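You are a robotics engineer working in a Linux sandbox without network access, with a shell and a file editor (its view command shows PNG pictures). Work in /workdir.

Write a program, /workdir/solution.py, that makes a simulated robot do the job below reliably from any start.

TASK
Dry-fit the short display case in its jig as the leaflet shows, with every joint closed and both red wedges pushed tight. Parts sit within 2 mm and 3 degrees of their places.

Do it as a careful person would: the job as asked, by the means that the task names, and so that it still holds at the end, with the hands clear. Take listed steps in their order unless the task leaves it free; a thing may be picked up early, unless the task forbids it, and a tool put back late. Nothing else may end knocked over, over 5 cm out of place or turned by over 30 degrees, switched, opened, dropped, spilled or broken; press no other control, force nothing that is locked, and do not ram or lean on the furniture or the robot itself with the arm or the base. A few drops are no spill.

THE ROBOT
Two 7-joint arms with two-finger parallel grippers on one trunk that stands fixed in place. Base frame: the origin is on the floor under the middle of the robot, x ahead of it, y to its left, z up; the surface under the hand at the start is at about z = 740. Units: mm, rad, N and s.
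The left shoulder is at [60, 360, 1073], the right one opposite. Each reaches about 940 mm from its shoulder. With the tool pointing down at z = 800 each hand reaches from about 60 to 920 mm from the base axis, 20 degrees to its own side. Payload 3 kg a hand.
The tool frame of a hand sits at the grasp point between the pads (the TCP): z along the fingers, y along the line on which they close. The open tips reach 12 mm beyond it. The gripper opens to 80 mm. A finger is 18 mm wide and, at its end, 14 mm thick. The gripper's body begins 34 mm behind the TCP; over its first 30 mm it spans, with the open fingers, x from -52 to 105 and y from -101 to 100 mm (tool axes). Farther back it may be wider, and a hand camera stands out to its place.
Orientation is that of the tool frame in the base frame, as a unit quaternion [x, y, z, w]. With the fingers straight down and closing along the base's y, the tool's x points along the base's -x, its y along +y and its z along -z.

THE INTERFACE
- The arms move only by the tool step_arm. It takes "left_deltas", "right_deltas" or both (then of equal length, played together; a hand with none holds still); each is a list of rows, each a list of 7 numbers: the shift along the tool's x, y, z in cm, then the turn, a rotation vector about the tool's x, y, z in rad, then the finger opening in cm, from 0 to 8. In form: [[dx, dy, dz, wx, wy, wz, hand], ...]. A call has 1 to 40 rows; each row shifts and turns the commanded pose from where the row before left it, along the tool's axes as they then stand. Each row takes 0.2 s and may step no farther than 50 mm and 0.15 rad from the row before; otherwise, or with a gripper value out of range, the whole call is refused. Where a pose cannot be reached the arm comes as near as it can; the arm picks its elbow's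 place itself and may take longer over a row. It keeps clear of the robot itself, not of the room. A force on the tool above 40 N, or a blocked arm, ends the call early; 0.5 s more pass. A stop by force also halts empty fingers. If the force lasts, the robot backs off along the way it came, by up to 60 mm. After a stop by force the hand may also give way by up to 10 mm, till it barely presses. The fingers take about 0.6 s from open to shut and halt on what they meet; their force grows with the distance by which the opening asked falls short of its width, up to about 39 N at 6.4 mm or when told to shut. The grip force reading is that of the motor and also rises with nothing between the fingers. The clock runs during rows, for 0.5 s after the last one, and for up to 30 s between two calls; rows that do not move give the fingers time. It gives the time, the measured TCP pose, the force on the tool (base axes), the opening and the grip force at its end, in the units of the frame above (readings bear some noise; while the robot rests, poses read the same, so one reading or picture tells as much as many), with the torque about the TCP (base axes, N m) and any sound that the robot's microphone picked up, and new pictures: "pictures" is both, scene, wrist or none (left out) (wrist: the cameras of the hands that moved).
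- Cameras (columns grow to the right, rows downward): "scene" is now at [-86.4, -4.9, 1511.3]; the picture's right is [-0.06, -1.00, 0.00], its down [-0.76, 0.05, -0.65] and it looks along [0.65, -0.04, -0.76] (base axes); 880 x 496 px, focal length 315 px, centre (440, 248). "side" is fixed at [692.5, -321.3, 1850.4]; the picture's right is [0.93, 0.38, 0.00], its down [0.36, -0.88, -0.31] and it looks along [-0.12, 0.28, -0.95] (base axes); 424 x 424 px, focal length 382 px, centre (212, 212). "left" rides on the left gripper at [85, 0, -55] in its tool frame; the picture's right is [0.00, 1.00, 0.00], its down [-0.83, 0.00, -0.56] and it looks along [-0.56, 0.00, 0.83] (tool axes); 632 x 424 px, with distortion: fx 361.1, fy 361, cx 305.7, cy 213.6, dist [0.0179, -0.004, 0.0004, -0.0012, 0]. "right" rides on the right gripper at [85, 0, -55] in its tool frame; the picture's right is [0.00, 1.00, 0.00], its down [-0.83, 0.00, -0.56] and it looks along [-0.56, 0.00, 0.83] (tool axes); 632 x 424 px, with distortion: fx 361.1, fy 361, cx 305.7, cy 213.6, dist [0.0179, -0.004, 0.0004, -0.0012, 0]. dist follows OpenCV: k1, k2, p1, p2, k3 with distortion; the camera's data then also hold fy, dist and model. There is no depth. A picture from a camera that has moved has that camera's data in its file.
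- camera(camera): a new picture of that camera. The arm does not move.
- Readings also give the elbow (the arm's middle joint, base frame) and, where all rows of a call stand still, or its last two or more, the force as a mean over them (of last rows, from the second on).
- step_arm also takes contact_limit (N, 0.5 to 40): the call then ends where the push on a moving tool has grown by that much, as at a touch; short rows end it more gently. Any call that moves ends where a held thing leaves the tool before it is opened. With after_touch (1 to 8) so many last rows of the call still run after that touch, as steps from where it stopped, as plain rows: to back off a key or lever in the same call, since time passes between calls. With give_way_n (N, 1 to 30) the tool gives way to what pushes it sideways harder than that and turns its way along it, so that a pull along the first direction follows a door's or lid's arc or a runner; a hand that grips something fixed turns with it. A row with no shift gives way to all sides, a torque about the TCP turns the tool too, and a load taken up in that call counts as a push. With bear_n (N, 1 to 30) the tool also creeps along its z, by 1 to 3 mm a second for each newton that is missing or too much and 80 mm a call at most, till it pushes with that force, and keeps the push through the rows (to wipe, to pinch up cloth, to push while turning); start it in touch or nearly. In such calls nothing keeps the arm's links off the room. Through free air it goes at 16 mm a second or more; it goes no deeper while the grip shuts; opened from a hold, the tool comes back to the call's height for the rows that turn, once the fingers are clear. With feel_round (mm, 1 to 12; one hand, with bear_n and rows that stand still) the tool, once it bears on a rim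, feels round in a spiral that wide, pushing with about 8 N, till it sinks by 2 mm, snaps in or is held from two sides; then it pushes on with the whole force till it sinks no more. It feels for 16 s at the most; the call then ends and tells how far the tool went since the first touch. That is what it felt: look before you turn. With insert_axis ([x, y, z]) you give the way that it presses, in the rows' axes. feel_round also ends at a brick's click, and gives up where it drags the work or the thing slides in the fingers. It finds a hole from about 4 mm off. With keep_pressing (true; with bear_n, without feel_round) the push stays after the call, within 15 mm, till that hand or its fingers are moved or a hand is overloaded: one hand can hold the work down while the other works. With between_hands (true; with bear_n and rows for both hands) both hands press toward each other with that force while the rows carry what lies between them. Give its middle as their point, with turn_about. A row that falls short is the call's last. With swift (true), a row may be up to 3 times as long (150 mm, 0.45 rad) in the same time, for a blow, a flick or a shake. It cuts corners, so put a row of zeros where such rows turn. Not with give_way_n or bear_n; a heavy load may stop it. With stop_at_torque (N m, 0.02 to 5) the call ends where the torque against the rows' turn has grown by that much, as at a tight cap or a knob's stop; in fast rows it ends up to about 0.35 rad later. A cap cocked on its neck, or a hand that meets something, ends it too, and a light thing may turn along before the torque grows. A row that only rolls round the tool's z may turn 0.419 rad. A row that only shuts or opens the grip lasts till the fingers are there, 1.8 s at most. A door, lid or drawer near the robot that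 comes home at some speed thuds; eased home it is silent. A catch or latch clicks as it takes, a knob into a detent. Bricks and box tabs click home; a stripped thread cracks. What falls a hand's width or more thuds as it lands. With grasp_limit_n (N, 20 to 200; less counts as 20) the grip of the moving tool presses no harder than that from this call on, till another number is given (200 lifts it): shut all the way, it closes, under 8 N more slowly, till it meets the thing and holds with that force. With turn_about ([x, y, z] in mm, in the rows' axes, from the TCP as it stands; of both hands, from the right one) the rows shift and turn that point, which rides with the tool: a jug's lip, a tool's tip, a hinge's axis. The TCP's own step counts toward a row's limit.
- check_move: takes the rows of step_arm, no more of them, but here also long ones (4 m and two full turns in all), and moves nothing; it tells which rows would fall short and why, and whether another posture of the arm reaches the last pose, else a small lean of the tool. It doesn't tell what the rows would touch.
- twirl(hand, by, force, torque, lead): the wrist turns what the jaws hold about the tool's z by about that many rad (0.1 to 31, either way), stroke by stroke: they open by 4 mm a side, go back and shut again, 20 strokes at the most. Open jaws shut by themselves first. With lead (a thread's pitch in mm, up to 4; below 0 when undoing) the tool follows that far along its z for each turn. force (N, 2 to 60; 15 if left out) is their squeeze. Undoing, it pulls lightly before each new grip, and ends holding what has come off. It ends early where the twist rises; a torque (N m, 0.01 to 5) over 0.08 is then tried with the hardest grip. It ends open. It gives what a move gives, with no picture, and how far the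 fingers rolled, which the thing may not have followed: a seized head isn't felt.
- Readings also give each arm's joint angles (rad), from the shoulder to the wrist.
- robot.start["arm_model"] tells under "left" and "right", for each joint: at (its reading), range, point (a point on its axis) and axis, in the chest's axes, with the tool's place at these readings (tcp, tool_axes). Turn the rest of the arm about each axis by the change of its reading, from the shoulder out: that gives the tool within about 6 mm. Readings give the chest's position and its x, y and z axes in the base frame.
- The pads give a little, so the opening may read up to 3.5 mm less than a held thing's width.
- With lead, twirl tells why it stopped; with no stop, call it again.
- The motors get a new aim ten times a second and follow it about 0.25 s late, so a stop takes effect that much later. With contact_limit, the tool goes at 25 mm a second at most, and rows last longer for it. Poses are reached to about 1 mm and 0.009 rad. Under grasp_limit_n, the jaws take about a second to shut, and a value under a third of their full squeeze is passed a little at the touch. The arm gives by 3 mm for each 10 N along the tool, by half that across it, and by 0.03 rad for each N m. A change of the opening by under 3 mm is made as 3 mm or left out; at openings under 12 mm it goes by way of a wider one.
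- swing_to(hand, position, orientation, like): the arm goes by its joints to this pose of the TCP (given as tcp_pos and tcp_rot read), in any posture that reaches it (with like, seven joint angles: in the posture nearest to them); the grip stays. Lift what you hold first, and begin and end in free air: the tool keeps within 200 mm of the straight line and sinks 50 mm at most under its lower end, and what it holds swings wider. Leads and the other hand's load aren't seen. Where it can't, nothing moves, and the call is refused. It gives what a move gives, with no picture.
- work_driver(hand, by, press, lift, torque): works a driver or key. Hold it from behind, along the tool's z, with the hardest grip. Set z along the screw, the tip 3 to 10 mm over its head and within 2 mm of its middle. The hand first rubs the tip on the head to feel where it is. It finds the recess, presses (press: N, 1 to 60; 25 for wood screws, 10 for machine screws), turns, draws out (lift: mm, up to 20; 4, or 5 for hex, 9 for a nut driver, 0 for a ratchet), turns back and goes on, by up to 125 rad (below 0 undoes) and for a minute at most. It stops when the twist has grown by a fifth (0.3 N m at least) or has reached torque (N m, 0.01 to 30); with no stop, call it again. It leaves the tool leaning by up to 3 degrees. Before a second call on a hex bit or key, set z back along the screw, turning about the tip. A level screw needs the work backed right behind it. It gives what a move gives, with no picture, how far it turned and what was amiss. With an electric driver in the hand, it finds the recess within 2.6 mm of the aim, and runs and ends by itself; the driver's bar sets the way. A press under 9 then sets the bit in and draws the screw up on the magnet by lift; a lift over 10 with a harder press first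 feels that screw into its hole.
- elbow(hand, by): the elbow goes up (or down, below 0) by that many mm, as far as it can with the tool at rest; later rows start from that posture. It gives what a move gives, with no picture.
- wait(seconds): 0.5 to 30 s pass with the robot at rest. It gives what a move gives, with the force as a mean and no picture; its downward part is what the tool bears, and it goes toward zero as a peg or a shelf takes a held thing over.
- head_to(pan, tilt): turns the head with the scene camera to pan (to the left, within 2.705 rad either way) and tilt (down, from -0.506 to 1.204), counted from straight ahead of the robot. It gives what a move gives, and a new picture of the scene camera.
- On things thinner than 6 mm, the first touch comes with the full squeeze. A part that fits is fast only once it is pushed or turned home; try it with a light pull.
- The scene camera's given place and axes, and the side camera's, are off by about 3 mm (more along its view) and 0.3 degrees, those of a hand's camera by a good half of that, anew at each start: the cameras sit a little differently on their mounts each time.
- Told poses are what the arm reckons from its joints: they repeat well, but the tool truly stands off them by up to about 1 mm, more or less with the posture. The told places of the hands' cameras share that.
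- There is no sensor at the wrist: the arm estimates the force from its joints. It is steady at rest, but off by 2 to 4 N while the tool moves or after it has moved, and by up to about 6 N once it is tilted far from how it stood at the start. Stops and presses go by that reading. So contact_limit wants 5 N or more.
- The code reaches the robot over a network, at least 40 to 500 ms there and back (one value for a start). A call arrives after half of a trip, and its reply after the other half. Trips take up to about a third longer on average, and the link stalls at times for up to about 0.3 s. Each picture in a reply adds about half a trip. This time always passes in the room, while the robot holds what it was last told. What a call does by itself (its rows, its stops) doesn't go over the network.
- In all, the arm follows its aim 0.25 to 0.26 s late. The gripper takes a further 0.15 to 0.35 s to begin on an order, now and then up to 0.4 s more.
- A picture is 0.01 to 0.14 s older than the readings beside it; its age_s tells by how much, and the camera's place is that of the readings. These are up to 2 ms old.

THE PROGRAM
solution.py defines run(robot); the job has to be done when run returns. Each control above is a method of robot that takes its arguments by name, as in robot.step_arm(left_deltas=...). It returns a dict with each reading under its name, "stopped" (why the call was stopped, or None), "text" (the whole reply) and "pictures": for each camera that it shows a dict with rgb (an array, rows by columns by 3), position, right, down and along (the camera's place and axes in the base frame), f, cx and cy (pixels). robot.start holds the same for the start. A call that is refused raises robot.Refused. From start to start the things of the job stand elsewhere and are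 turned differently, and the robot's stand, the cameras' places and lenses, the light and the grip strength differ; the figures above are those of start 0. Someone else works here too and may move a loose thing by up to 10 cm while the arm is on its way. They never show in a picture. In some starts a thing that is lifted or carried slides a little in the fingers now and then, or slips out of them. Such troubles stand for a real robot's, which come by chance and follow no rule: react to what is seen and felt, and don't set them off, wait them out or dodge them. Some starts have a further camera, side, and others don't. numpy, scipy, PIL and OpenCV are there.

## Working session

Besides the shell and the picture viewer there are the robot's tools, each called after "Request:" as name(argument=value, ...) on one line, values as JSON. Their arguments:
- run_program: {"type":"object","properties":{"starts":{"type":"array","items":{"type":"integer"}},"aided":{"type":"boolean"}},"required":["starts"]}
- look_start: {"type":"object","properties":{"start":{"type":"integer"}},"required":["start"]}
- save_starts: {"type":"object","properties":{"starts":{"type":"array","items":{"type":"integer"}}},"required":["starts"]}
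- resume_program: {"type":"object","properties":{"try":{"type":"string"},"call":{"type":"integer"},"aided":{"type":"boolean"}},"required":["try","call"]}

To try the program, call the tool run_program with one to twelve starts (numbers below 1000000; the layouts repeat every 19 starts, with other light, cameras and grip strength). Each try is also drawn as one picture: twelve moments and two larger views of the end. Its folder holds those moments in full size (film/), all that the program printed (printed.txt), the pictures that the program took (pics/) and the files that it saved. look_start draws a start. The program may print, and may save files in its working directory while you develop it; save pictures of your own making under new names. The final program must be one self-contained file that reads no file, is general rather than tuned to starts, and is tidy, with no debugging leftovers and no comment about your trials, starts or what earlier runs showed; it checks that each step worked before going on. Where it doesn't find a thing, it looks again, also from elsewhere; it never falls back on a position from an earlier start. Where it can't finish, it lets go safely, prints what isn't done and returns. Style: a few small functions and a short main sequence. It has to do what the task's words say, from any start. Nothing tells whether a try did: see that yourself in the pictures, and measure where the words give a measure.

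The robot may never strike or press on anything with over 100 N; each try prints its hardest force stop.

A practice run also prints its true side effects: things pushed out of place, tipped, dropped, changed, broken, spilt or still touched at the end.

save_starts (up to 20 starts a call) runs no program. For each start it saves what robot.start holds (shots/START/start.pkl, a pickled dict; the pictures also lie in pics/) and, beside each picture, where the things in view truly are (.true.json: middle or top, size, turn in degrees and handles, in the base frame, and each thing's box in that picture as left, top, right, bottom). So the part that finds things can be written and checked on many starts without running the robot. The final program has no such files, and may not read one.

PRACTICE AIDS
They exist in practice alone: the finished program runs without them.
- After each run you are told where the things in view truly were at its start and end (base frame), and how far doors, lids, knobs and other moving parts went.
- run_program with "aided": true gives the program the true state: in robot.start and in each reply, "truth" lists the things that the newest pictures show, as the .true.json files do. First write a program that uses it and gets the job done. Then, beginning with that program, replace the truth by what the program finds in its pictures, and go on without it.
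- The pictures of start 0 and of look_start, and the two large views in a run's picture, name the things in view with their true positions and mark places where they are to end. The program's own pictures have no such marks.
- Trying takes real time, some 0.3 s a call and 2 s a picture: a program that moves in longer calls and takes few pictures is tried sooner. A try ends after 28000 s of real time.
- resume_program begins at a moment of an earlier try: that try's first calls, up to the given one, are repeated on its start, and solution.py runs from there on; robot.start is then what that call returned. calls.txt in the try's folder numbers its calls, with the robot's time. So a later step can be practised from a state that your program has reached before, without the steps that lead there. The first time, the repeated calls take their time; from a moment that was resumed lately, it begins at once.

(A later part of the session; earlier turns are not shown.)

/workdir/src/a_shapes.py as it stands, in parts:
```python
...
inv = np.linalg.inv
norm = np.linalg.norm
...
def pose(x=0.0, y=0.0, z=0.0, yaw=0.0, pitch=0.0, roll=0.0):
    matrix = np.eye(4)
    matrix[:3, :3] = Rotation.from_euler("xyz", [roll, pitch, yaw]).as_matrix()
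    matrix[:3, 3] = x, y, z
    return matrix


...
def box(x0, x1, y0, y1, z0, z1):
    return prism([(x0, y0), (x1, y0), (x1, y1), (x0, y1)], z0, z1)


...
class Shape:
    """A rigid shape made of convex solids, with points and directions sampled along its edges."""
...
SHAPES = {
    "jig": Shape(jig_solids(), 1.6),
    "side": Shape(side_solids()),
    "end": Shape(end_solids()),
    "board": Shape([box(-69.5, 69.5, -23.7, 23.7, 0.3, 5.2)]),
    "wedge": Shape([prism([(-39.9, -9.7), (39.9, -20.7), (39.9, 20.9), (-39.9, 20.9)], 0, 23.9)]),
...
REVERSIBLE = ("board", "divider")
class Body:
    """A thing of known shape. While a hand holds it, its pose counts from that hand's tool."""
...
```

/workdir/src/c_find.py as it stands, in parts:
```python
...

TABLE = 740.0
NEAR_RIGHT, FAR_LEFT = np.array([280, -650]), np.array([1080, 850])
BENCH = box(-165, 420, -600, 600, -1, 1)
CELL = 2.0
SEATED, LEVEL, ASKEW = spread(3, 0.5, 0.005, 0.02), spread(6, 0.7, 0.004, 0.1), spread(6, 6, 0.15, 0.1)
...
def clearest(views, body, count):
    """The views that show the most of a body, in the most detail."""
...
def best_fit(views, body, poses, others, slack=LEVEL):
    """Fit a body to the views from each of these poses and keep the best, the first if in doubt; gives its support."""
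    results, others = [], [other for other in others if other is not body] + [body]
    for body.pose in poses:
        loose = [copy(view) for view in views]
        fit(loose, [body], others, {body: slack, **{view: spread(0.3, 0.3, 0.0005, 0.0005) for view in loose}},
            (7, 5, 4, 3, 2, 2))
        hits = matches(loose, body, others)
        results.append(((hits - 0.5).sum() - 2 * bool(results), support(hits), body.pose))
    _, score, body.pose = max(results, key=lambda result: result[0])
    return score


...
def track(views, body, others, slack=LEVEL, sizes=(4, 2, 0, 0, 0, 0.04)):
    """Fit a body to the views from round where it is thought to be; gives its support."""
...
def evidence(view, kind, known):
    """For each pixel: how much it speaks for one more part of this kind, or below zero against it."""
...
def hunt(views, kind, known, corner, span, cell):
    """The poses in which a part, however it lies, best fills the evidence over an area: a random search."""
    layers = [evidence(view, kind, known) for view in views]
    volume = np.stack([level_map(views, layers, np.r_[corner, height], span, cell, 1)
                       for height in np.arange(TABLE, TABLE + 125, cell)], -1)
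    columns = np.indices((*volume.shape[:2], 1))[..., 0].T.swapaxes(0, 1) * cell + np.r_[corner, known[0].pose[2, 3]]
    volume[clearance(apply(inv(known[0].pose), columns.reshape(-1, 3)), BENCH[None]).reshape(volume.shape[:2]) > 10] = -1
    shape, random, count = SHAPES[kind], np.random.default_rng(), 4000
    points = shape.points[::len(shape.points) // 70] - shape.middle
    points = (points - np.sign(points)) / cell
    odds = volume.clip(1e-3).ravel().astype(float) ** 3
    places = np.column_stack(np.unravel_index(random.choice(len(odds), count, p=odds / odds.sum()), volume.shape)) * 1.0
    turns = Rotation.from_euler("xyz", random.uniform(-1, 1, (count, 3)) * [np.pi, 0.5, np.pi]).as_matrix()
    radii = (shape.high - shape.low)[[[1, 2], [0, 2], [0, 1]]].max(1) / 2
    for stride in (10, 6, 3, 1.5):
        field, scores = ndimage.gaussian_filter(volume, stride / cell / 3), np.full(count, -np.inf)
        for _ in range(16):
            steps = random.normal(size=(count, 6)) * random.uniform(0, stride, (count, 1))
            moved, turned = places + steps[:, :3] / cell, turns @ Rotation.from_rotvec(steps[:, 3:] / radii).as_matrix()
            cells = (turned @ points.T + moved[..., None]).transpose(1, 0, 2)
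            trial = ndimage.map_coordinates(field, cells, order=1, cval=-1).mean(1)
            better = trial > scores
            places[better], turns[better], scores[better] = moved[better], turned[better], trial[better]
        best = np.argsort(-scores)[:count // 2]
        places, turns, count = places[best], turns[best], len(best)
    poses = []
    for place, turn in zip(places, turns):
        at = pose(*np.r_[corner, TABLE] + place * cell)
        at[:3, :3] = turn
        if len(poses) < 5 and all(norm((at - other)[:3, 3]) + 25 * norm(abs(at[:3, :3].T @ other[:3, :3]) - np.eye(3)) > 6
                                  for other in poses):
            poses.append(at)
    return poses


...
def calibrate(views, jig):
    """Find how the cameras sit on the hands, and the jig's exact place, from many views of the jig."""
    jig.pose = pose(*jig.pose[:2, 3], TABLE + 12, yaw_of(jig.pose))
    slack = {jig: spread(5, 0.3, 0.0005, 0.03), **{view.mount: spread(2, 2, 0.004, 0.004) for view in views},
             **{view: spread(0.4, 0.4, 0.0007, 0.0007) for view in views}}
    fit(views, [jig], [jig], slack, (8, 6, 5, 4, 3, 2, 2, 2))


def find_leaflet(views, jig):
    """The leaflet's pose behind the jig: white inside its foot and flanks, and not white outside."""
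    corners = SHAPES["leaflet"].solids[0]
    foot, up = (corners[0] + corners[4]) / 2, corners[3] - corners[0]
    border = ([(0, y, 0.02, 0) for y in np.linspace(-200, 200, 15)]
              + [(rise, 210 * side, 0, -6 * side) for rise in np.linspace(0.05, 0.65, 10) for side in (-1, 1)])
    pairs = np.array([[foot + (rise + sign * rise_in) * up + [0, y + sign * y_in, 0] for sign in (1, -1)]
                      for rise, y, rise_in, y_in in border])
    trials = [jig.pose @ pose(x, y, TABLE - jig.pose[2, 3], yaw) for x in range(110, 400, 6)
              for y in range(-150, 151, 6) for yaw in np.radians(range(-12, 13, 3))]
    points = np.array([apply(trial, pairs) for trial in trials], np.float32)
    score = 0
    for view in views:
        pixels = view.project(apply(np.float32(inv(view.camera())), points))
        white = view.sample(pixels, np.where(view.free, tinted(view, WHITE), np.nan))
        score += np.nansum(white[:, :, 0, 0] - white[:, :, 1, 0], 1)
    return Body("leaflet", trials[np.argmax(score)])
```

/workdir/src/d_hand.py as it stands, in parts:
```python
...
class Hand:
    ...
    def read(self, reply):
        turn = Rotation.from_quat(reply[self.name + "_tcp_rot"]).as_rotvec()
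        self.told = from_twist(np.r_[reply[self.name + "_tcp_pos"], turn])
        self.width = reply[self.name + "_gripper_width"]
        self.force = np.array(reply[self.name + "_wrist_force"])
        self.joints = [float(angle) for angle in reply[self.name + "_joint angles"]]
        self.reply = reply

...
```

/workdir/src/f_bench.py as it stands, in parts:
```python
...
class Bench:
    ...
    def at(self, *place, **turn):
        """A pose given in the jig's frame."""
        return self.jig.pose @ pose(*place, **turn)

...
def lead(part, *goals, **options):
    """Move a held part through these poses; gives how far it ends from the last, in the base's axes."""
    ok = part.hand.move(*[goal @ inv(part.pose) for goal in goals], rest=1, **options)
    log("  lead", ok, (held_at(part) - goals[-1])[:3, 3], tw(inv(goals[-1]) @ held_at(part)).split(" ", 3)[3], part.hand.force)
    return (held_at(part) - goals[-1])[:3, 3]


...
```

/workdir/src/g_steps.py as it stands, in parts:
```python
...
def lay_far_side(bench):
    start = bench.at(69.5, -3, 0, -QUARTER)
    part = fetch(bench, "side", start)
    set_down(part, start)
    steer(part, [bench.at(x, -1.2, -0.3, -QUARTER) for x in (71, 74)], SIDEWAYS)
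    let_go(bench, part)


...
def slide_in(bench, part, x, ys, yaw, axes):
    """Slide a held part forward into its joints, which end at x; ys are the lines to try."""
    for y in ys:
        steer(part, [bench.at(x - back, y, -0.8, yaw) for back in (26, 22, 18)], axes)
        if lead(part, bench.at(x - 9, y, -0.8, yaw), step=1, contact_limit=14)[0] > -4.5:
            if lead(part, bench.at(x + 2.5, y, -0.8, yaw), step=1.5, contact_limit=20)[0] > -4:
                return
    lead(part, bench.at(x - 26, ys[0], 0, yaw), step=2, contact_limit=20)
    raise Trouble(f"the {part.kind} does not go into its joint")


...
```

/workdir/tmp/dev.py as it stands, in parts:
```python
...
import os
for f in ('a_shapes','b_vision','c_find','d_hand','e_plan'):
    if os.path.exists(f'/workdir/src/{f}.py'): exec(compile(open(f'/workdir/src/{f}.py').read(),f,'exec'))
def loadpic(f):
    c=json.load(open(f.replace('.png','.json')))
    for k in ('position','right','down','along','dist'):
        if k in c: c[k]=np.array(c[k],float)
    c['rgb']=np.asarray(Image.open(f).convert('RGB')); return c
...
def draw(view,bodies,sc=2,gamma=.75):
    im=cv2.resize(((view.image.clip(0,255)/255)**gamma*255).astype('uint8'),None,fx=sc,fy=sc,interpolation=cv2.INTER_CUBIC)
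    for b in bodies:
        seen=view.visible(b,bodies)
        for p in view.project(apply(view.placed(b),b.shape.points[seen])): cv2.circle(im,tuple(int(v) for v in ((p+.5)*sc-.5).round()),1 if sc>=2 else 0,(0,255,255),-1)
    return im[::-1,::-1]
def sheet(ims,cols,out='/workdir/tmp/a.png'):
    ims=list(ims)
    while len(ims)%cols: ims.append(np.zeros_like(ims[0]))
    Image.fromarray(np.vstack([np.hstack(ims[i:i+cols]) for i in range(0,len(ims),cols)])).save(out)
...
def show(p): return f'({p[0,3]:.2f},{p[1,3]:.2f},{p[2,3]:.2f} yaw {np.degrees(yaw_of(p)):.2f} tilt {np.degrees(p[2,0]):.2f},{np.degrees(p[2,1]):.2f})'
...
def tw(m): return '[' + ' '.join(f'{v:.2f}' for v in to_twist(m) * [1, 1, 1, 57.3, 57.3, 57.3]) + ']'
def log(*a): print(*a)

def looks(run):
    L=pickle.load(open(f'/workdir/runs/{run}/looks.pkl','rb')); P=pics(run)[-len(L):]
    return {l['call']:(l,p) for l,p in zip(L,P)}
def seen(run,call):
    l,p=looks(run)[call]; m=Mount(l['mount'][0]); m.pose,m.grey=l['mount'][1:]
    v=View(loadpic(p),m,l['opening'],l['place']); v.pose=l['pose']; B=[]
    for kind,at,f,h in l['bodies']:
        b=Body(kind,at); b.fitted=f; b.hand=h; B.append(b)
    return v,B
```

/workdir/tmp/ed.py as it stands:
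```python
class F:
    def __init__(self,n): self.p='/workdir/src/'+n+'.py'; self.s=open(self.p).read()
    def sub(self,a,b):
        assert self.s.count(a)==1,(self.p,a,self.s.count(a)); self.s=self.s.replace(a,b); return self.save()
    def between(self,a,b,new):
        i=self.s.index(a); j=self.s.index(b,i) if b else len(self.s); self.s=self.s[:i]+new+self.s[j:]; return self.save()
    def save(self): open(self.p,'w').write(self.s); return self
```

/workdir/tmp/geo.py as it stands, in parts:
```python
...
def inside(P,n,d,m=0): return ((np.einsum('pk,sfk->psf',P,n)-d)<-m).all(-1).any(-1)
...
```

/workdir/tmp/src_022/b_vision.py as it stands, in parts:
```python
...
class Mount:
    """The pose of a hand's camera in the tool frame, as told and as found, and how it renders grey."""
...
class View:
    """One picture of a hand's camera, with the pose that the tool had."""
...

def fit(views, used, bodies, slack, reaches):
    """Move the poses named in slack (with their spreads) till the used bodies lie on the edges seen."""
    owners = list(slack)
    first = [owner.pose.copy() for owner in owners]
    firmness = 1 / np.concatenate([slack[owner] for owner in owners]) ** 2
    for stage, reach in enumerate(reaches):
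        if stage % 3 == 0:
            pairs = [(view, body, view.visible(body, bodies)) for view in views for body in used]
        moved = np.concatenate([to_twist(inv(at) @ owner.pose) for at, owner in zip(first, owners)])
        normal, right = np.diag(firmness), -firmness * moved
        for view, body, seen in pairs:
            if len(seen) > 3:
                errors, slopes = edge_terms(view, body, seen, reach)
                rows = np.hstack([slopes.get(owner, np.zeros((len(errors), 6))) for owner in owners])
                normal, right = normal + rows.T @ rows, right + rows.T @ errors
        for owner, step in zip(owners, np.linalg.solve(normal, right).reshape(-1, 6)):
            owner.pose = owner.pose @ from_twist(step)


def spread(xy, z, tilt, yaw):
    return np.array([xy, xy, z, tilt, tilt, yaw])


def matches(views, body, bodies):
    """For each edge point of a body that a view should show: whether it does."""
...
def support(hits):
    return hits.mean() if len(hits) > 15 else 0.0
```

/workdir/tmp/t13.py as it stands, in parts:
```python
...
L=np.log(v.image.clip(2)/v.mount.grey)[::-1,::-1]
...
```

```bash
cd /workdir; for f in runs/020_*/log.txt; do sed -n '/== 2 left_end/,/== 3/p' $f | grep -A3 -m1 -B0 "steer" >/dev/null; sed -n '/== 2 left_end/,/== 3/p' $f | grep "lead" | tail -2 | cut -c1-90 | tr '\n' '|'; echo; done; echo; for f in runs/023_*/log.txt; do  sed -n '/== 1 the left/,/== 2/p' $f | grep "lead" | tail -2 | cut -c1-90 | tr '\n' '|'; echo $f | cut -c15-16; done; grep -A8 "def slide_in" tmp/src_020/g_steps.py
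```

```text
c71   lead True [-1.31 -0.86  0.5 ] -0.11 -0.10 -0.15] [-4.4 -3.6  3.2]|c72   lead True [-1.61 -0.46  0.3 ] -0.11 -0.10 -0.15] [-4.9 -4.   3.2]|

c76   lead True [-1.09 -0.03  0.6 ] -0.00 -0.37 -0.18] [-7.3 -2.5  5.5]|c77   lead True [ 0.04 -0.03 -0.11] -0.00 -0.14 0.04] [-2.5 -2.7  1.5]|
c129   lead True [-1.55 -0.8   0.69] -0.23 0.04 -0.35] [-8.7 -4.   6. ]|c130   lead True [-1.85 -0.92  0.79] -0.12 0.04 -0.35] [-8.7 -3.9  4. ]|
c71   lead True [-0.56 -0.78  0.8 ] -0.18 -0.27 -0.08] [-2.6 -3.   2.4]|c72   lead True [-1.46 -0.86  0.7 ] -0.18 -0.27 -0.08] [-6.7 -2.6  3. ]|
c71   lead True [ 0.47 -0.77  0.7 ] -0.10 -0.22 -0.21] [-0.8 -2.3  2.8]|c72   lead True [-1.43 -0.76  0.59] -0.10 -0.22 -0.21] [-7.6 -1.4  4.1]|
c71   lead True [-0.53 -0.3   0.8 ] 0.01 -0.32 -0.14] [-0.6 -3.2  5.3]|c72   lead True [-1.93 -0.31  0.79] 0.01 -0.32 -0.14] [-6.6 -1.8  5.4]|
c71   lead True [-1.17 -0.25  0.79] -0.07 -0.23 -0.07] [-4.9 -0.2  6.4]|c72   lead True [-1.47 -0.25  0.69] -0.07 -0.23 0.04] [-10.2  -0.5   3.3]|
c71   lead True [-1.87 -0.45  0.7 ] 0.06 0.05 -0.07] [-10.5  -0.4   3.1]|c72   lead True [-2.35 -0.56  0.69] 0.06 0.17 -0.07] [-9.1 -0.1  4.4]|
c71   lead True [-1.41 -1.25  0.89] -0.20 -0.06 -0.06] [-4.8 -2.2  3.8]|c72   lead True [-1.79 -1.06  0.79] -0.20 0.06 -0.06] [-6.7 -4.6  1.9]|
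c190   lead False [-0.86  0.27 17.67] -0.08 0.15 -0.18] [-0.9  0.1  0.5]|c191   lead False [-0.16  0.07 24.17] -0.08 0.15 -0.18] [-0.1  0.4  1.8]|
c112   lead True [-1.12 -0.8   1.1 ] 0.04 -0.03 -0.05] [-1.4 -3.2  1.7]|c113   lead True [-1.32 -0.82  0.8 ] 0.16 -0.03 -0.05] [-3.  -1.1  2.2]|

c175   lead True [-4.44 -0.76  0.6 ] 0.04 -0.05 -0.06] [-12.5  -3.3   4.9]|c176   lead True [-2.32 -0.85  0.39] 0.04 0.06 -0.06] [-8.1 -3.6  3.1]|20
c336   lead True [-0.44  0.68 -0.57] 0.01 -0.14 -0.27] [-2.4  1.2  0.7]|c337   lead True [-0.61  0.38  1.07] 0.01 0.20 -0.27] [-1.   0.7  3.2]|21
c73   lead True [ 0.17 -0.75  0.69] -0.12 -0.07 -0.15] [-3.6 -2.7  5. ]|c74   lead True [-2.13 -0.57  0.69] -0.00 -0.07 -0.15] [-11.   -1.9   6.2]|22
c184   lead False [-4.44  0.11  0.9 ] 0.01 -0.16 -0.17] [-0.8 -2.7 -0.8]|c185   lead True [-2.34  0.01  0.8 ] -0.10 -0.16 -0.17] [-8.  -5.6  4.1]|23
c773   lead True [ 0.51  1.83 -1.53] 0.15 0.08 0.03] [ 1.  -1.2  0.1]|c774   lead False [1.   2.23 2.47] 0.15 -0.03 0.03] [0.9 0.4 2.2]|24
c161   lead True [ 0.67 -0.48  0.9 ] -0.13 -0.01 0.04] [-0.8 -0.8  3. ]|c162   lead True [-2.42 -0.68  0.79] -0.24 0.11 0.04] [-13.   -1.4   1.9]|25
c75   lead True [-0.2  -0.43  0.6 ] 0.07 -0.44 -0.04] [-0.9  0.   7.3]|c76   lead True [-2.1  -0.43  0.89] 0.07 -0.44 -0.04] [-6.6 -0.4  6.1]|26
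27
c149   lead True [-0.6  -0.32  0.59] -0.01 0.10 -0.04] [-3.1 -3.2 -0.7]|c150   lead True [-2.5  -0.52  0.59] -0.01 0.10 -0.04] [-8.8  0.   3.2]|28
c73   lead False [-4.22 -0.68  0.69] -0.10 -0.22 -0.00] [-4.1 -1.5  0.9]|c74   lead True [-2.11 -0.7   0.59] -0.10 -0.10 -0.00] [-7.8 -0.8  5.7]|29
30
c73   lead True [-0.2  -1.03  0.79] -0.21 -0.07 0.01] [-1.  -2.1  2. ]|c74   lead True [-2.4  -0.84  0.78] -0.21 -0.07 0.13] [-3.9 -0.9  3.6]|31
def slide_in(bench, part, x, ys, yaw, axes):
    """Slide a held part forward into its joints, which end at x; ys are the lines to try."""
    for y in ys:
        steer(part, [bench.at(x - back, y, -0.8, yaw) for back in (26, 22, 18)], axes)
        if lead(part, bench.at(x - 12, y, -0.8, yaw), step=1, contact_limit=12)[0] > -2:
            if lead(part, bench.at(x + 2, y, -0.8, yaw), step=1.5, contact_limit=20)[0] > -3.5:
                return
    lead(part, bench.at(x - 26, ys[0], 0, yaw), step=2, contact_limit=20)
    raise Trouble(f"the {part.kind} does not go into its joint")
```

```bash
cd /workdir; export OMP_NUM_THREADS=1; python - <<'E'
exec(open('/workdir/tmp/dev.py').read())
run='023_start24'; L=looks(run); ks=sorted(L)[12:18]; last=L[sorted(L)[20]][0]; print(ks)
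M={}
for c,(l,p) in L.items(): M[l['hand']]=l['mount']
ims=[]
for c in ks:
    v,B=seen(run,c); v.mount.pose=M[L[c][0]['hand']][1]; ims.append(draw(v,[Body('jig',last['bodies'][0][1])],1.5))
sheet([ims[0],ims[1],ims[3],ims[5]],2)
E
```

```text
[28, 30, 32, 35, 37, 39]
```

View /workdir/tmp/a.png

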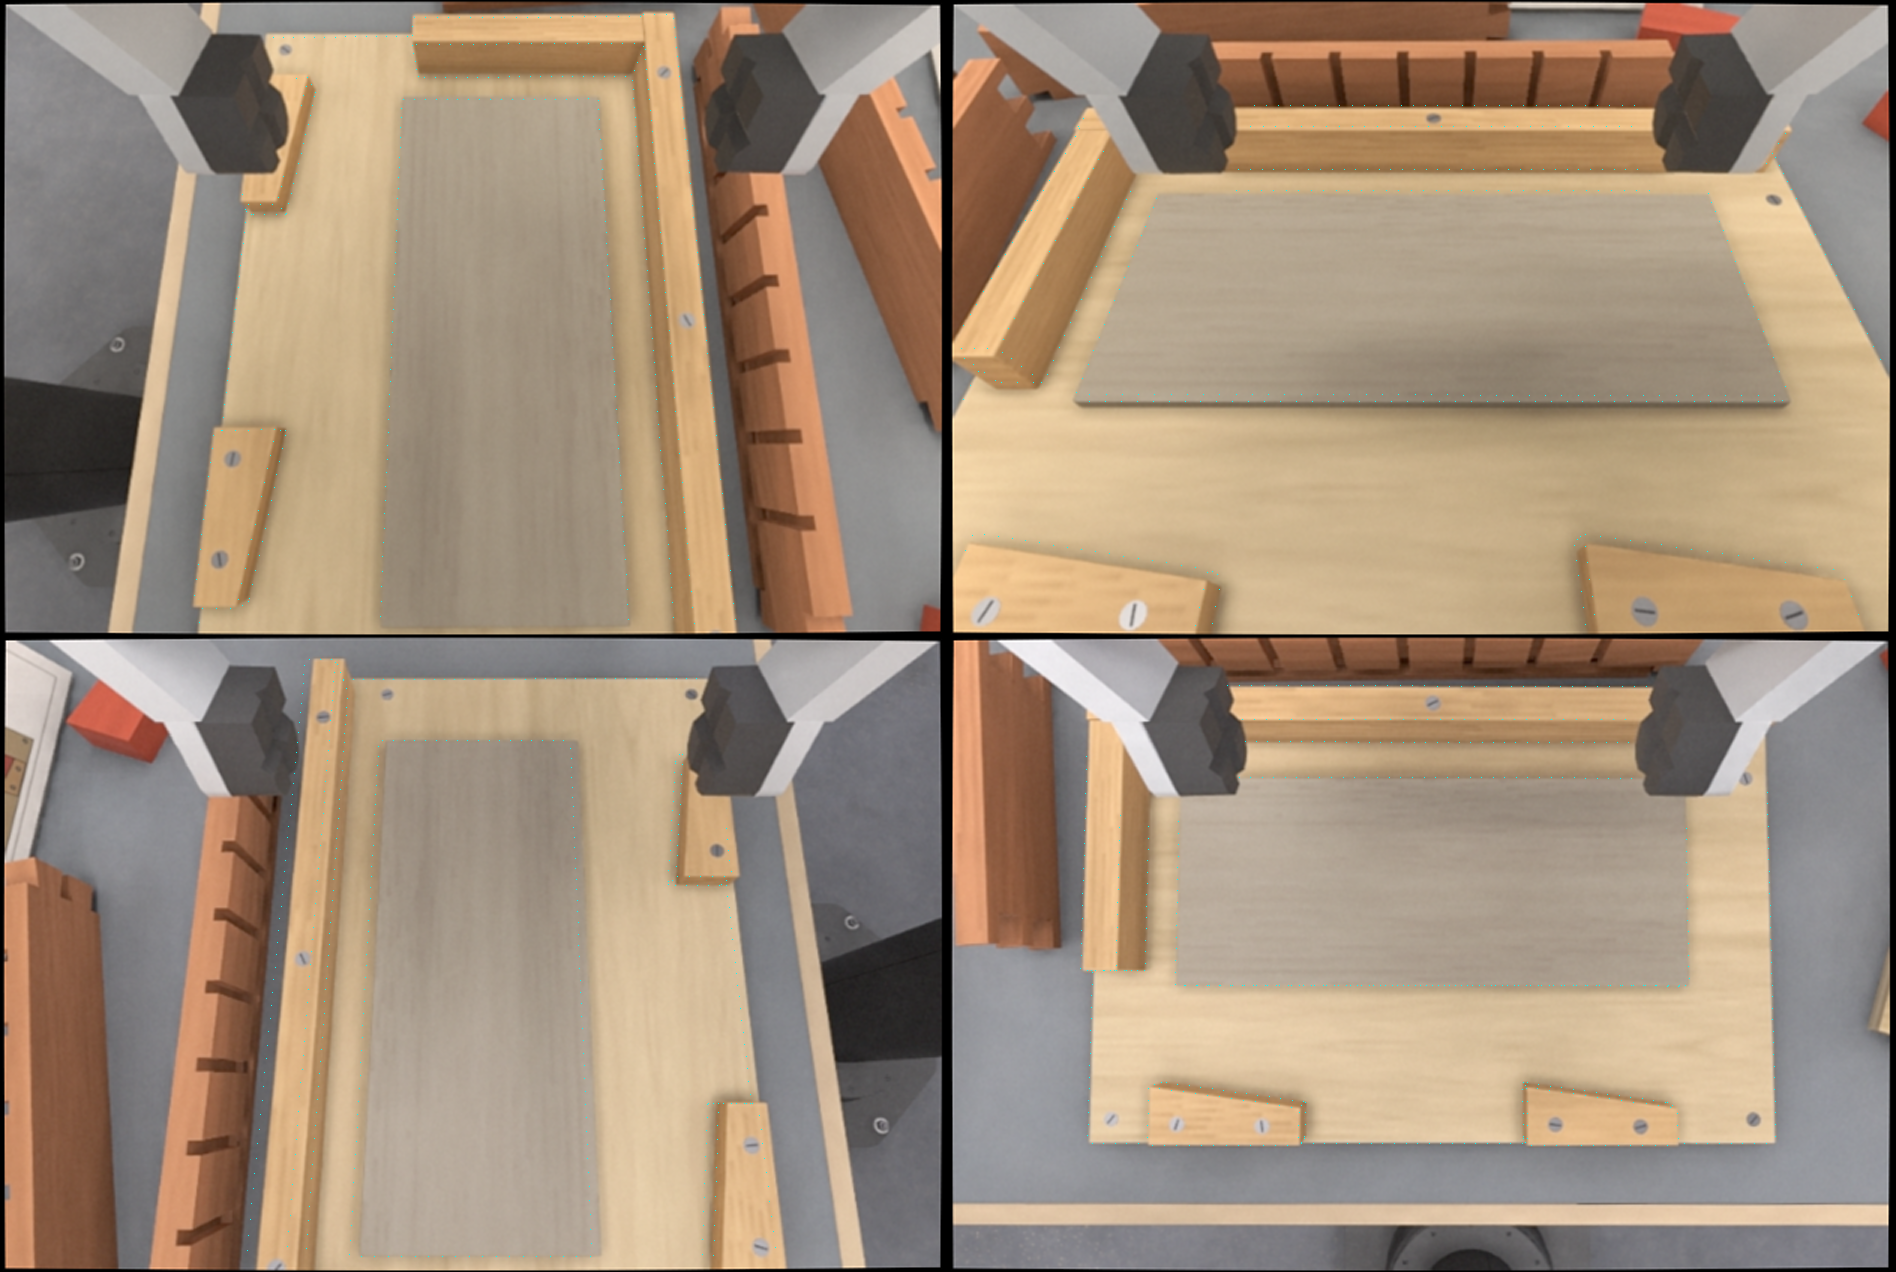

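```bash
cd /workdir; export OMP_NUM_THREADS=1; python - <<'E'
exec(open('tmp/ed.py').read())
f=F('b_vision')
f.sub('''def fit(views, used, bodies, slack, reaches):
    """Move the poses named in slack (with their spreads) till the used bodies lie on the edges seen."""
    owners = list(slack)
    first = [owner.pose.copy() for owner in owners]
''','''def fit(views, used, bodies, slack, reaches, expected=()):
    """Move the poses named in slack till the used bodies lie on the edges seen.

    Each has its spread round where it is at first, or round the pose that expected gives for it.
    """
    owners = list(slack)
    first = [dict(expected).get(owner, owner.pose) for owner in owners]
''')
f=F('c_find')
f.between('    slack = {jig: spread(5, 0.3','\n\ndef find_leaflet','''    locked = []
    for view in views:
        seen = Body("jig", jig.pose)
        if track([view], seen, [], spread(5, 5, 0.005, 0.005), (4, 4, 0, 0, 0, 0)) > 0.5:
            view.pose = jig.pose @ inv(seen.pose) @ view.pose
            locked.append(view)
    slack = {jig: spread(5, 0.3, 0.0005, 0.03), **{view.mount: spread(2, 2, 0.004, 0.004) for view in locked},
             **{view: spread(0.4, 0.4, 0.0007, 0.0007) for view in locked}}
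    fit(locked, [jig], [jig], slack, (3, 3, 3, 2, 2, 2), {view: view.told for view in locked})
    for view in views:
        view.pose = view.pose if view in locked else view.told
    log("calibrated", len(locked), show(jig.pose), [round(support(matches([view], jig, [jig])), 2) for view in views[-6:]])
''')
f.sub('''    for view in views:
        view.pose = view.pose if view in locked else view.told
''','')
f=F('g_steps')
f.sub('''        if lead(part, bench.at(x - 9, y, -0.8, yaw), step=1, contact_limit=14)[0] > -4.5:
            if lead(part, bench.at(x + 2.5, y, -0.8, yaw), step=1.5, contact_limit=20)[0] > -4:
                return
''','''        if lead(part, bench.at(x + 2.5, y, -0.8, yaw), step=1.2, contact_limit=24)[0] > -4:
            return
''').sub("bench.at(x, -1.2, -0.3","bench.at(x, -0.7, -0.3")
E
cat > tmp/t20.py <<'E'
exec(open('/workdir/tmp/dev.py').read())
for run in sys.argv[1:]:
    L=looks(run); ks=sorted(L)[:18]; V=[]; M={}
    for c in ks:
        l,p=L[c]; h=l['hand']
        if h not in M: M[h]=Mount(l['mount'][0]); M[h].grey=[q for q,_ in L.values() if q['hand']==h and q['mount'][2] is not None][0]['mount'][2]
        V.append(View(loadpic(p),M[h],l['opening'],l['place']))
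    jig=Body('jig',L[ks[-1]][0]['bodies'][0][1]); print(run[4:],show(jig.pose)[:22],end=' '); t=time.time()
    calibrate(V,jig); print('     ',*[tw(inv(M[h].told)@M[h].pose) for h in M],round(time.time()-t))
E
(python tmp/t20.py 023_start{20,21,22,23,24,25} > tmp/o1.txt 2>&1 & python tmp/t20.py 023_start{26,27,28,29,30,31} > tmp/o2.txt 2>&1; wait); cat tmp/o1.txt tmp/o2.txt | sed 's/np.float64//g; s/ tilt [^)]*//'; for s in 23 25 29 31 22; do grep -A6 -m1 "dropped on purpose \[('board" runs/023_start$s/log.txt | cut -c1-130; done
```

```text
start20 (541.74,58.50,750.95 y calibrated 15 (539.78,59.73,752.03 yaw 0.00) [(0.93), (0.99), (0.98), (0.93), (0.96), (0.84)]
      [0.17 -0.62 -5.54 0.00 0.02 -0.08] [0.80 -1.46 -0.55 0.03 0.07 -0.15] 8
start21 (636.18,59.79,750.62 y calibrated 17 (638.99,60.74,751.97 yaw 0.02) [(0.95), (0.93), (0.86), (0.9), (0.85), (0.77)]
      [-0.83 1.97 -0.78 -0.12 0.12 -0.05] [1.18 2.33 -0.58 -0.15 0.07 -0.11] 9
start22 (539.06,110.70,753.26  calibrated 15 (539.78,109.77,752.25 yaw 0.04) [(0.85), (0.89), (0.82), (0.97), (0.98), (0.95)]
      [1.05 -0.11 0.52 -0.08 -0.23 0.22] [1.12 -0.82 3.56 -0.15 -0.21 0.29] 10
start23 (539.11,5.41,749.91 ya calibrated 16 (539.55,9.36,751.95 yaw 0.00) [(0.92), (0.98), (0.91), (0.93), (0.93), (0.87)]
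      [-1.70 0.69 -2.58 -0.08 0.01 -0.03] [1.36 0.19 -1.98 -0.10 0.37 0.10] 7
start24 (594.24,57.55,749.09 y calibrated 17 (590.12,60.03,752.10 yaw 0.02) [(0.95), (0.98), (0.95), (0.96), (0.99), (0.93)]
      [0.67 -1.67 -6.15 0.25 0.14 0.03] [0.84 0.75 3.32 -0.02 -0.05 0.04] 8
start25 (538.12,109.91,754.21  calibrated 16 (539.10,110.37,752.20 yaw 0.02) [(0.9), (0.93), (0.89), (0.99), (0.98), (0.97)]
      [0.44 -0.34 1.80 -0.07 -0.01 0.04] [1.18 1.29 3.36 0.12 -0.10 0.04] 7
start26 (486.49,110.27,751.83  calibrated 16 (489.38,110.16,752.46 yaw -0.04) [(0.97), (0.99), (0.96), (0.95), (0.95), (0.86)]
      [0.26 2.49 -2.69 0.13 -0.04 0.17] [0.53 2.36 0.39 -0.04 -0.09 -0.03] 6
start27 (488.11,109.17,751.49  calibrated 15 (489.86,110.16,752.30 yaw 0.09) [(0.96), (0.96), (0.92), (0.96), (0.98), (0.95)]
      [-0.27 2.62 -0.91 -0.17 0.08 -0.16] [1.20 0.61 -0.40 0.26 0.23 -0.25] 7
start28 (638.85,10.69,752.92 y calibrated 16 (639.69,10.22,752.10 yaw 0.01) [(0.94), (0.98), (0.87), (0.98), (0.98), (0.96)]
      [-0.17 0.38 0.66 -0.16 -0.11 0.02] [-0.34 -0.59 1.58 -0.00 0.05 -0.03] 7
start29 (589.36,108.94,753.15  calibrated 16 (589.64,110.16,752.10 yaw 0.07) [(0.95), (0.99), (0.96), (0.93), (0.94), (0.85)]
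      [0.95 0.38 0.47 0.05 -0.02 0.12] [1.06 0.39 1.53 0.14 0.03 0.03] 8
start30 (586.22,58.47,753.44 y calibrated 17 (589.51,60.86,751.91 yaw 0.06) [(0.96), (0.98), (0.96), (0.99), (0.95), (0.97)]
      [0.74 -0.40 -3.97 0.07 0.01 0.05] [2.22 2.83 2.97 -0.04 0.02 -0.00] 7
start31 (640.10,108.96,751.41  calibrated 17 (639.40,109.92,751.99 yaw 0.03) [(0.89), (0.95), (0.88), (0.98), (0.98), (0.98)]
      [0.62 0.93 -2.22 0.14 0.14 0.12] [0.79 -0.25 -0.86 0.10 -0.11 -0.00] 7
c206 TROUBLE dropped on purpose [('board', '(526.36,96.20,816.03 yaw -0.00 tilt -0.03,0.00)', 52.5)]
c233   seek board [523.9   94.75]
c246   fallen board (532.55,90.35,739.70 yaw 0.75 tilt 0.00,0.00) 0.0
c246   seek board [533.94  94.14]
c258   fallen board (533.14,94.37,739.70 yaw -3.27 tilt 0.00,0.00) 0.0
c258 TROUBLE a board was not found []
c284   seek board [530.41  96.07]
c305 TROUBLE dropped on purpose [('board', '(521.28,-10.07,816.13 yaw -0.11 tilt 0.34,0.23)', 52.5)]
c331   seek board [523.16  -6.08]
c343   fallen board (522.82,-6.35,739.70 yaw 6.32 tilt 0.00,0.00) 0.0
c343   seek board [530.57  -6.12]
c355   fallen board (533.11,-14.70,739.70 yaw -4.03 tilt 0.00,0.00) 0.0
c355 TROUBLE a board was not found []
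c382   seek board [524.19 -11.16]
c169 TROUBLE dropped on purpose [('board', '(571.53,85.20,816.81 yaw 0.11 tilt -0.21,-0.11)', 52.5)]
c195   seek board [568.51  90.26]
c209   fallen board (570.77,87.20,739.70 yaw -1.54 tilt 0.00,0.00) 0.0
c209   seek board [573.36  88.12]
c221   fallen board (571.62,85.77,739.70 yaw -0.52 tilt 0.00,0.00) 0.0
c221 TROUBLE a board was not found []
c248   seek board [569.12  83.69]
c169 TROUBLE dropped on purpose [('board', '(621.58,85.26,816.47 yaw 0.34 tilt -0.06,-0.11)', 52.4)]
c195   seek board [619.77  91.13]
c208   fallen board (631.45,89.12,739.70 yaw -0.80 tilt 0.00,0.00) 0.0
c208   seek board [624.    85.97]
c220   fallen board (633.84,89.34,739.70 yaw 1.44 tilt 0.00,0.00) 0.0
c220 TROUBLE a board was not found []
c247   seek board [608.49  84.26]
c146 TROUBLE dropped on purpose [('board', '(522.82,132.71,814.90 yaw 0.11 tilt -0.21,0.34)', 52.5)]
c172   seek board [510.94 230.52]
c185   fallen board (505.14,224.05,739.70 yaw 28.90 tilt 0.00,0.00) 0.0
c185   seek board [513.15 219.96]
c197   fallen board (503.16,221.59,739.70 yaw -151.19 tilt 0.00,0.00) 0.0
c197 TROUBLE a board was not found []
c223   seek board [508.1  233.71]
```

```bash
cd /workdir; export OMP_NUM_THREADS=1; python - <<'E'
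exec(open('tmp/ed.py').read())
f=F('c_find')
f.sub("results.append(((hits - 0.5).sum() - 2 * bool(results), support(hits), body.pose))","results.append(((support(hits) - 0.3) * len(hits) - 2 * bool(results), support(hits), body.pose))")
E
cat > tmp/t21.py <<'E'
exec(open('/workdir/tmp/dev.py').read())
import re
run,c0,c1,kind,x,y=sys.argv[1:7]; c0,c1=int(c0),int(c1); L=looks(run)
k=[q for q in L if q<=c0][-12:]+[q for q in L if c0<q<=c1]
V=[seen(run,q)[0] for q in k]; known=seen(run,k[-1])[1]
P=hunt(V,kind,known,np.array([float(x),float(y)])-220,(440,440),CELL); foot=pose(*-SHAPES[kind].middle)
b=Body(kind,P[0]@foot); near=clearest(V,b,6)
for p in P:
    s=best_fit(near,b,[p@foot],known,ASKEW); print(show(p@foot),'->',show(b.pose),round(s,2))
b.pose=P[0]@foot
ims=[draw(v,[b],1) for v in V[-3:]]+[np.repeat(((evidence(v,kind,known)+1)*127).astype('uint8')[::-1,::-1,None],3,2) for v in V[-3:]]
sheet(ims,3)
E
python tmp/t21.py 023_start29 195 209 board 568 90
```

```text
(569.70,89.64,764.32 yaw 177.41 tilt 0.72,57.08) -> (570.15,90.06,766.02 yaw -144.74 tilt -1.65,57.20) 0.13
(584.04,83.35,766.30 yaw -35.74 tilt 2.86,-57.08) -> (582.64,82.76,767.30 yaw -1.12 tilt 0.04,-57.18) 0.11
(572.20,87.49,763.49 yaw -9.28 tilt -0.07,57.23) -> (572.17,87.81,764.65 yaw -15.25 tilt -0.22,57.27) 0.11
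(584.93,84.56,764.73 yaw 172.34 tilt -1.98,55.62) -> (585.57,85.42,764.74 yaw 177.80 tilt -0.66,54.98) 0.12
(572.34,85.74,765.65 yaw -106.69 tilt -1.95,57.26) -> (571.22,86.05,765.91 yaw -97.87 tilt -4.15,57.14) 0.18
```

View /workdir/tmp/a.png

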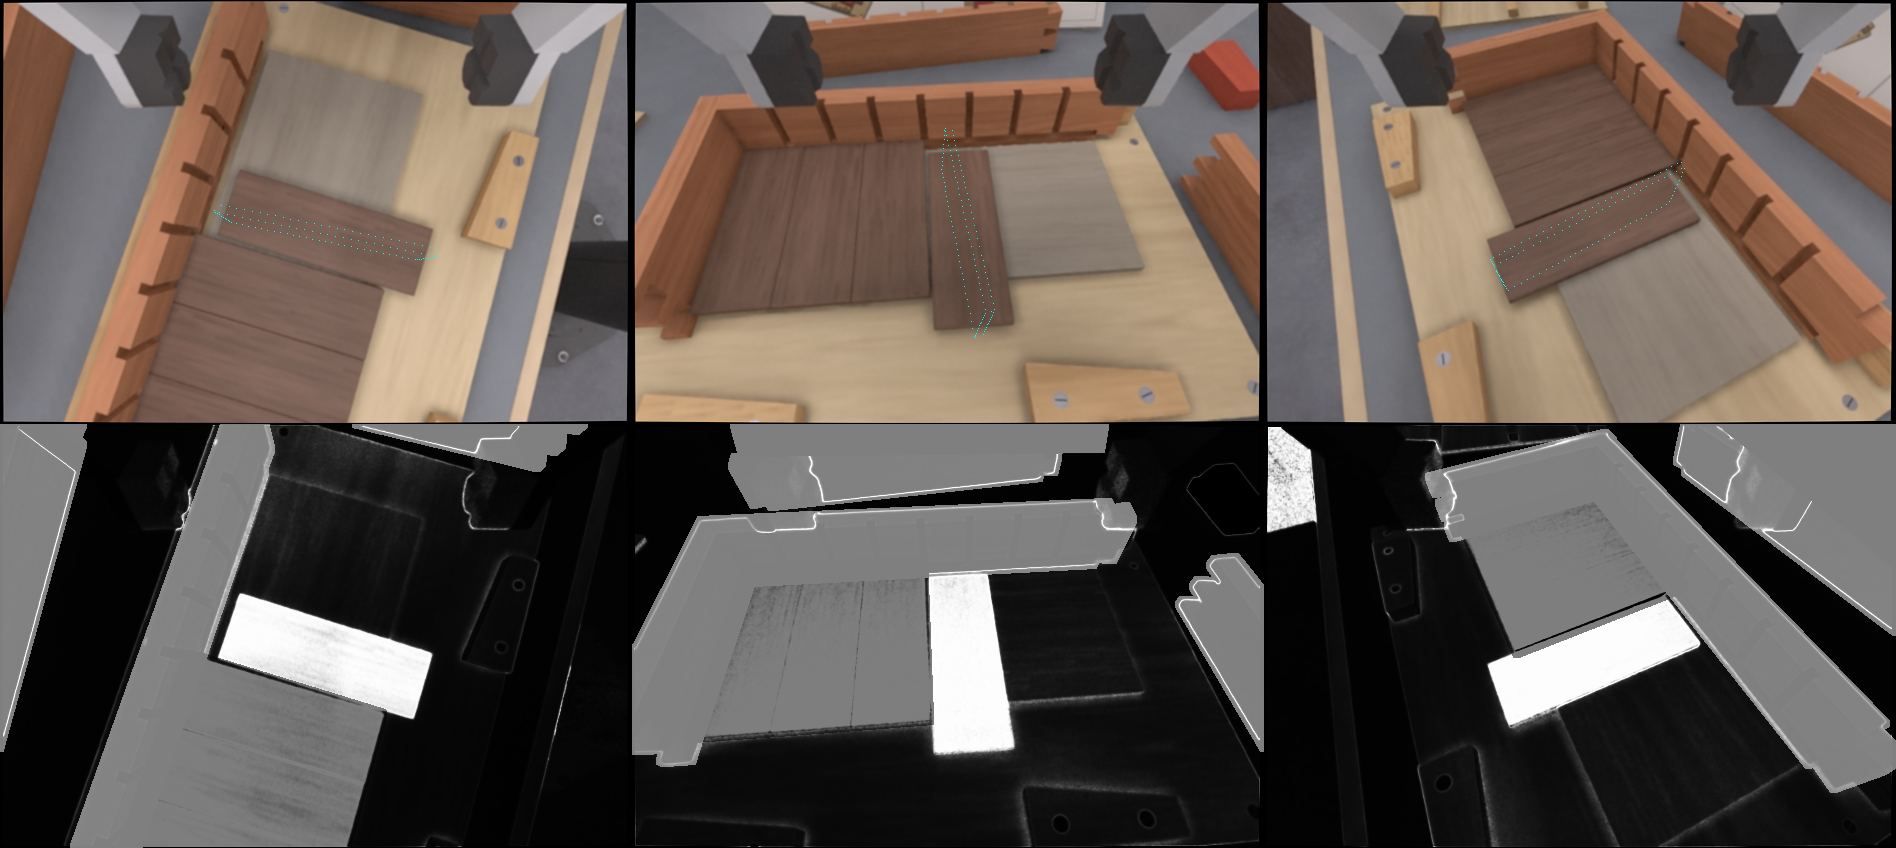

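```bash
cd /workdir; export OMP_NUM_THREADS=1; python - <<'E'
exec(open('tmp/ed.py').read())
f=F('c_find')
f.sub('''    points = shape.points[::len(shape.points) // 70] - shape.middle
    points = (points - np.sign(points)) / cell
''','''    outline = Shape([box(*np.c_[shape.low - shape.middle, shape.high - shape.middle].ravel())]).points
    outline = outline[::len(outline) // 50]
    outward = np.sign(outline) * (abs(outline) > abs(outline).max(0) - 0.1)
''')
f.sub('''scores = ndimage.gaussian_filter(volume, stride / cell / 3), np.full(count, -np.inf)
''','''scores = ndimage.gaussian_filter(volume, stride / cell / 3), np.full(count, -np.inf)
        points = np.r_[outline - outward * min(stride, 2), outline + outward * (2 + stride)] / cell
''')
f.sub('''            trial = ndimage.map_coordinates(field, cells, order=1, cval=-1).mean(1)
''','''            inside, outside = np.hsplit(ndimage.map_coordinates(field, cells, order=1, cval=-1), 2)
            trial = inside.mean(1) - 0.6 * outside.mean(1)
''')
f.sub("np.arange(TABLE, TABLE + 125, cell)","np.arange(FLOOR, TABLE + 125, cell)").sub("np.r_[corner, TABLE] + place","np.r_[corner, FLOOR] + place").sub("TABLE = 740.0\n","TABLE = 740.0\nFLOOR = TABLE - 10\n")
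E
cat > tmp/t22.py <<'E'
exec(open('/workdir/tmp/dev.py').read())
import re
def log(*a): pass
for arg in sys.argv[1:]:
    run,_,only=arg.partition(':'); T=open(f'runs/{run}/log.txt').read(); L=looks(run); done=[]
    for c0,kind,x,y,c1,old in re.findall(r"^c(\d+) +seek (\w+) \[ *([-\d.]+) +([-\d.]+) *\].*?^c(\d+) +fallen \w+ (.*?)$",T,re.M|re.S):
        c0,c1=int(c0),int(c1); p=np.array([float(x),float(y)])
        if only and str(c0) not in only.split(','): continue
        if not only and any(k==kind and norm(q-p)<40 for k,q in done): continue
        done.append((kind,p))
        k=[q for q in L if q<=c0][-12:]+[q for q in L if c0<q<=c1]
        V=[seen(run,q)[0] for q in k]; known=seen(run,k[-1])[1]; t=time.time()
        P=hunt(V,kind,known,p-220,(440,440),CELL); foot=pose(*-SHAPES[kind].middle); t=time.time()-t
        b=Body(kind,P[0]@foot); near=clearest(V,b,6)
        flips = [np.eye(4)] + [pose(yaw=np.pi), pose(pitch=np.pi), pose(roll=np.pi)] * (kind not in REVERSIBLE)
        s=best_fit(near,b,[q@f@foot for q in P for f in flips],known,ASKEW)
        print(run[4:],c0,kind,'was',old[-5:].strip(') '),'now',round(s,2),(b.pose@inv(foot))[:3,3].round(),'up',b.pose[2,:3].round(2),'hunt off',round(norm((b.pose@inv(foot)-P[0])[:3,3]),1),round(t),'s',flush=True)
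E
(python tmp/t22.py 023_start{20,21,22,23,25} 022_start0:390,496,273 > tmp/o1.txt 2>&1 & python tmp/t22.py 023_start{26,27,28,29,30,31} > tmp/o2.txt 2>&1; wait); cat tmp/o1.txt tmp/o2.txt
```

```text
start20 73 side was 0.74 now 0.77 [610.  57. 778.] up [0.   0.03 1.  ] hunt off 3.8 7 s
start20 222 board was 0.98 now 0.96 [509. 286. 743.] up [ 0.  0. -1.] hunt off 1.9 5 s
start21 92 end was 0.82 now 0.53 [665. 268. 765.] up [-0.03 -0.01  1.  ] hunt off 8.2 5 s
start21 199 end was 0.83 now 0.83 [616. 290. 766.] up [ 0.  0. -1.] hunt off 8.5 6 s
start21 289 end was 0.81 now 0.76 [611. 212. 778.] up [ 0.    0.01 -1.  ] hunt off 2.2 6 s
start21 377 end was 0.89 now 0.65 [605. 324. 748.] up [ 0.    1.   -0.04] hunt off 2.4 5 s
start21 428 end was 0.0 now 0.71 [650.  52. 765.] up [-0.01  1.   -0.03] hunt off 3.9 6 s
start22 172 board was 0.0 now 0.22 [669.  94. 752.] up [-0.02  0.96  0.27] hunt off 1.6 6 s
start22 606 wedge was 0.91 now 0.3 [ 770. -104.  753.] up [-0.05 -0.99  0.14] hunt off 3.6 5 s
start22 657 wedge was 0.97 now 0.97 [442.  63. 777.] up [0.16 0.93 0.32] hunt off 25.2 5 s
start23 113 end was 0.9 now 0.89 [515. 237. 767.] up [ 0. -0. -1.] hunt off 8.4 5 s
start23 233 board was 0.0 now 0.94 [526.  95. 761.] up [-0.01  0.   -1.  ] hunt off 1.9 5 s
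start25 92 end was 0.93 now 0.93 [510.  43. 784.] up [ 0.  0. -1.] hunt off 2.2 5 s
start25 331 board was 0.0 now 0.15 [524.  -6. 749.] up [-0.01 -0.88  0.47] hunt off 9.9 5 s
start0 273 divider was 0.64 now 0.78 [874. 348. 743.] up [ 0.    1.   -0.04] hunt off 2.4 4 s
start0 390 side was 0.37 now 0.23 [ 771. -228.  759.] up [-0.    0.65 -0.76] hunt off 31.0 8 s
start0 496 side was 0.29 now 0.41 [684. -11. 765.] up [-0.01  0.29  0.96] hunt off 2.3 7 s
start26 151 board was 0.93 now 0.65 [475. 213. 757.] up [0.01 0.52 0.86] hunt off 7.0 6 s
start27 73 side was 0.94 now 0.45 [624.  43. 755.] up [-0.01  0.87 -0.5 ] hunt off 54.0 6 s
start28 94 end was 0.91 now 0.91 [ 575. -198.  757.] up [-0.07 -0.99 -0.15] hunt off 1.2 5 s
start28 228 board was 0.93 now 0.67 [669. 204. 763.] up [-0.05 -0.86  0.5 ] hunt off 9.7 6 s
start29 195 board was 0.0 now 0.92 [571.  85. 761.] up [-0.   -0.01 -1.  ] hunt off 11.7 5 s
start30 75 side was 0.92 now 0.46 [659.  32. 775.] up [ 0.01 -0.05 -1.  ] hunt off 43.9 7 s
start31 195 board was 0.0 now 0.85 [621.  86. 760.] up [-0.   -0.07 -1.  ] hunt off 12.5 7 s
```

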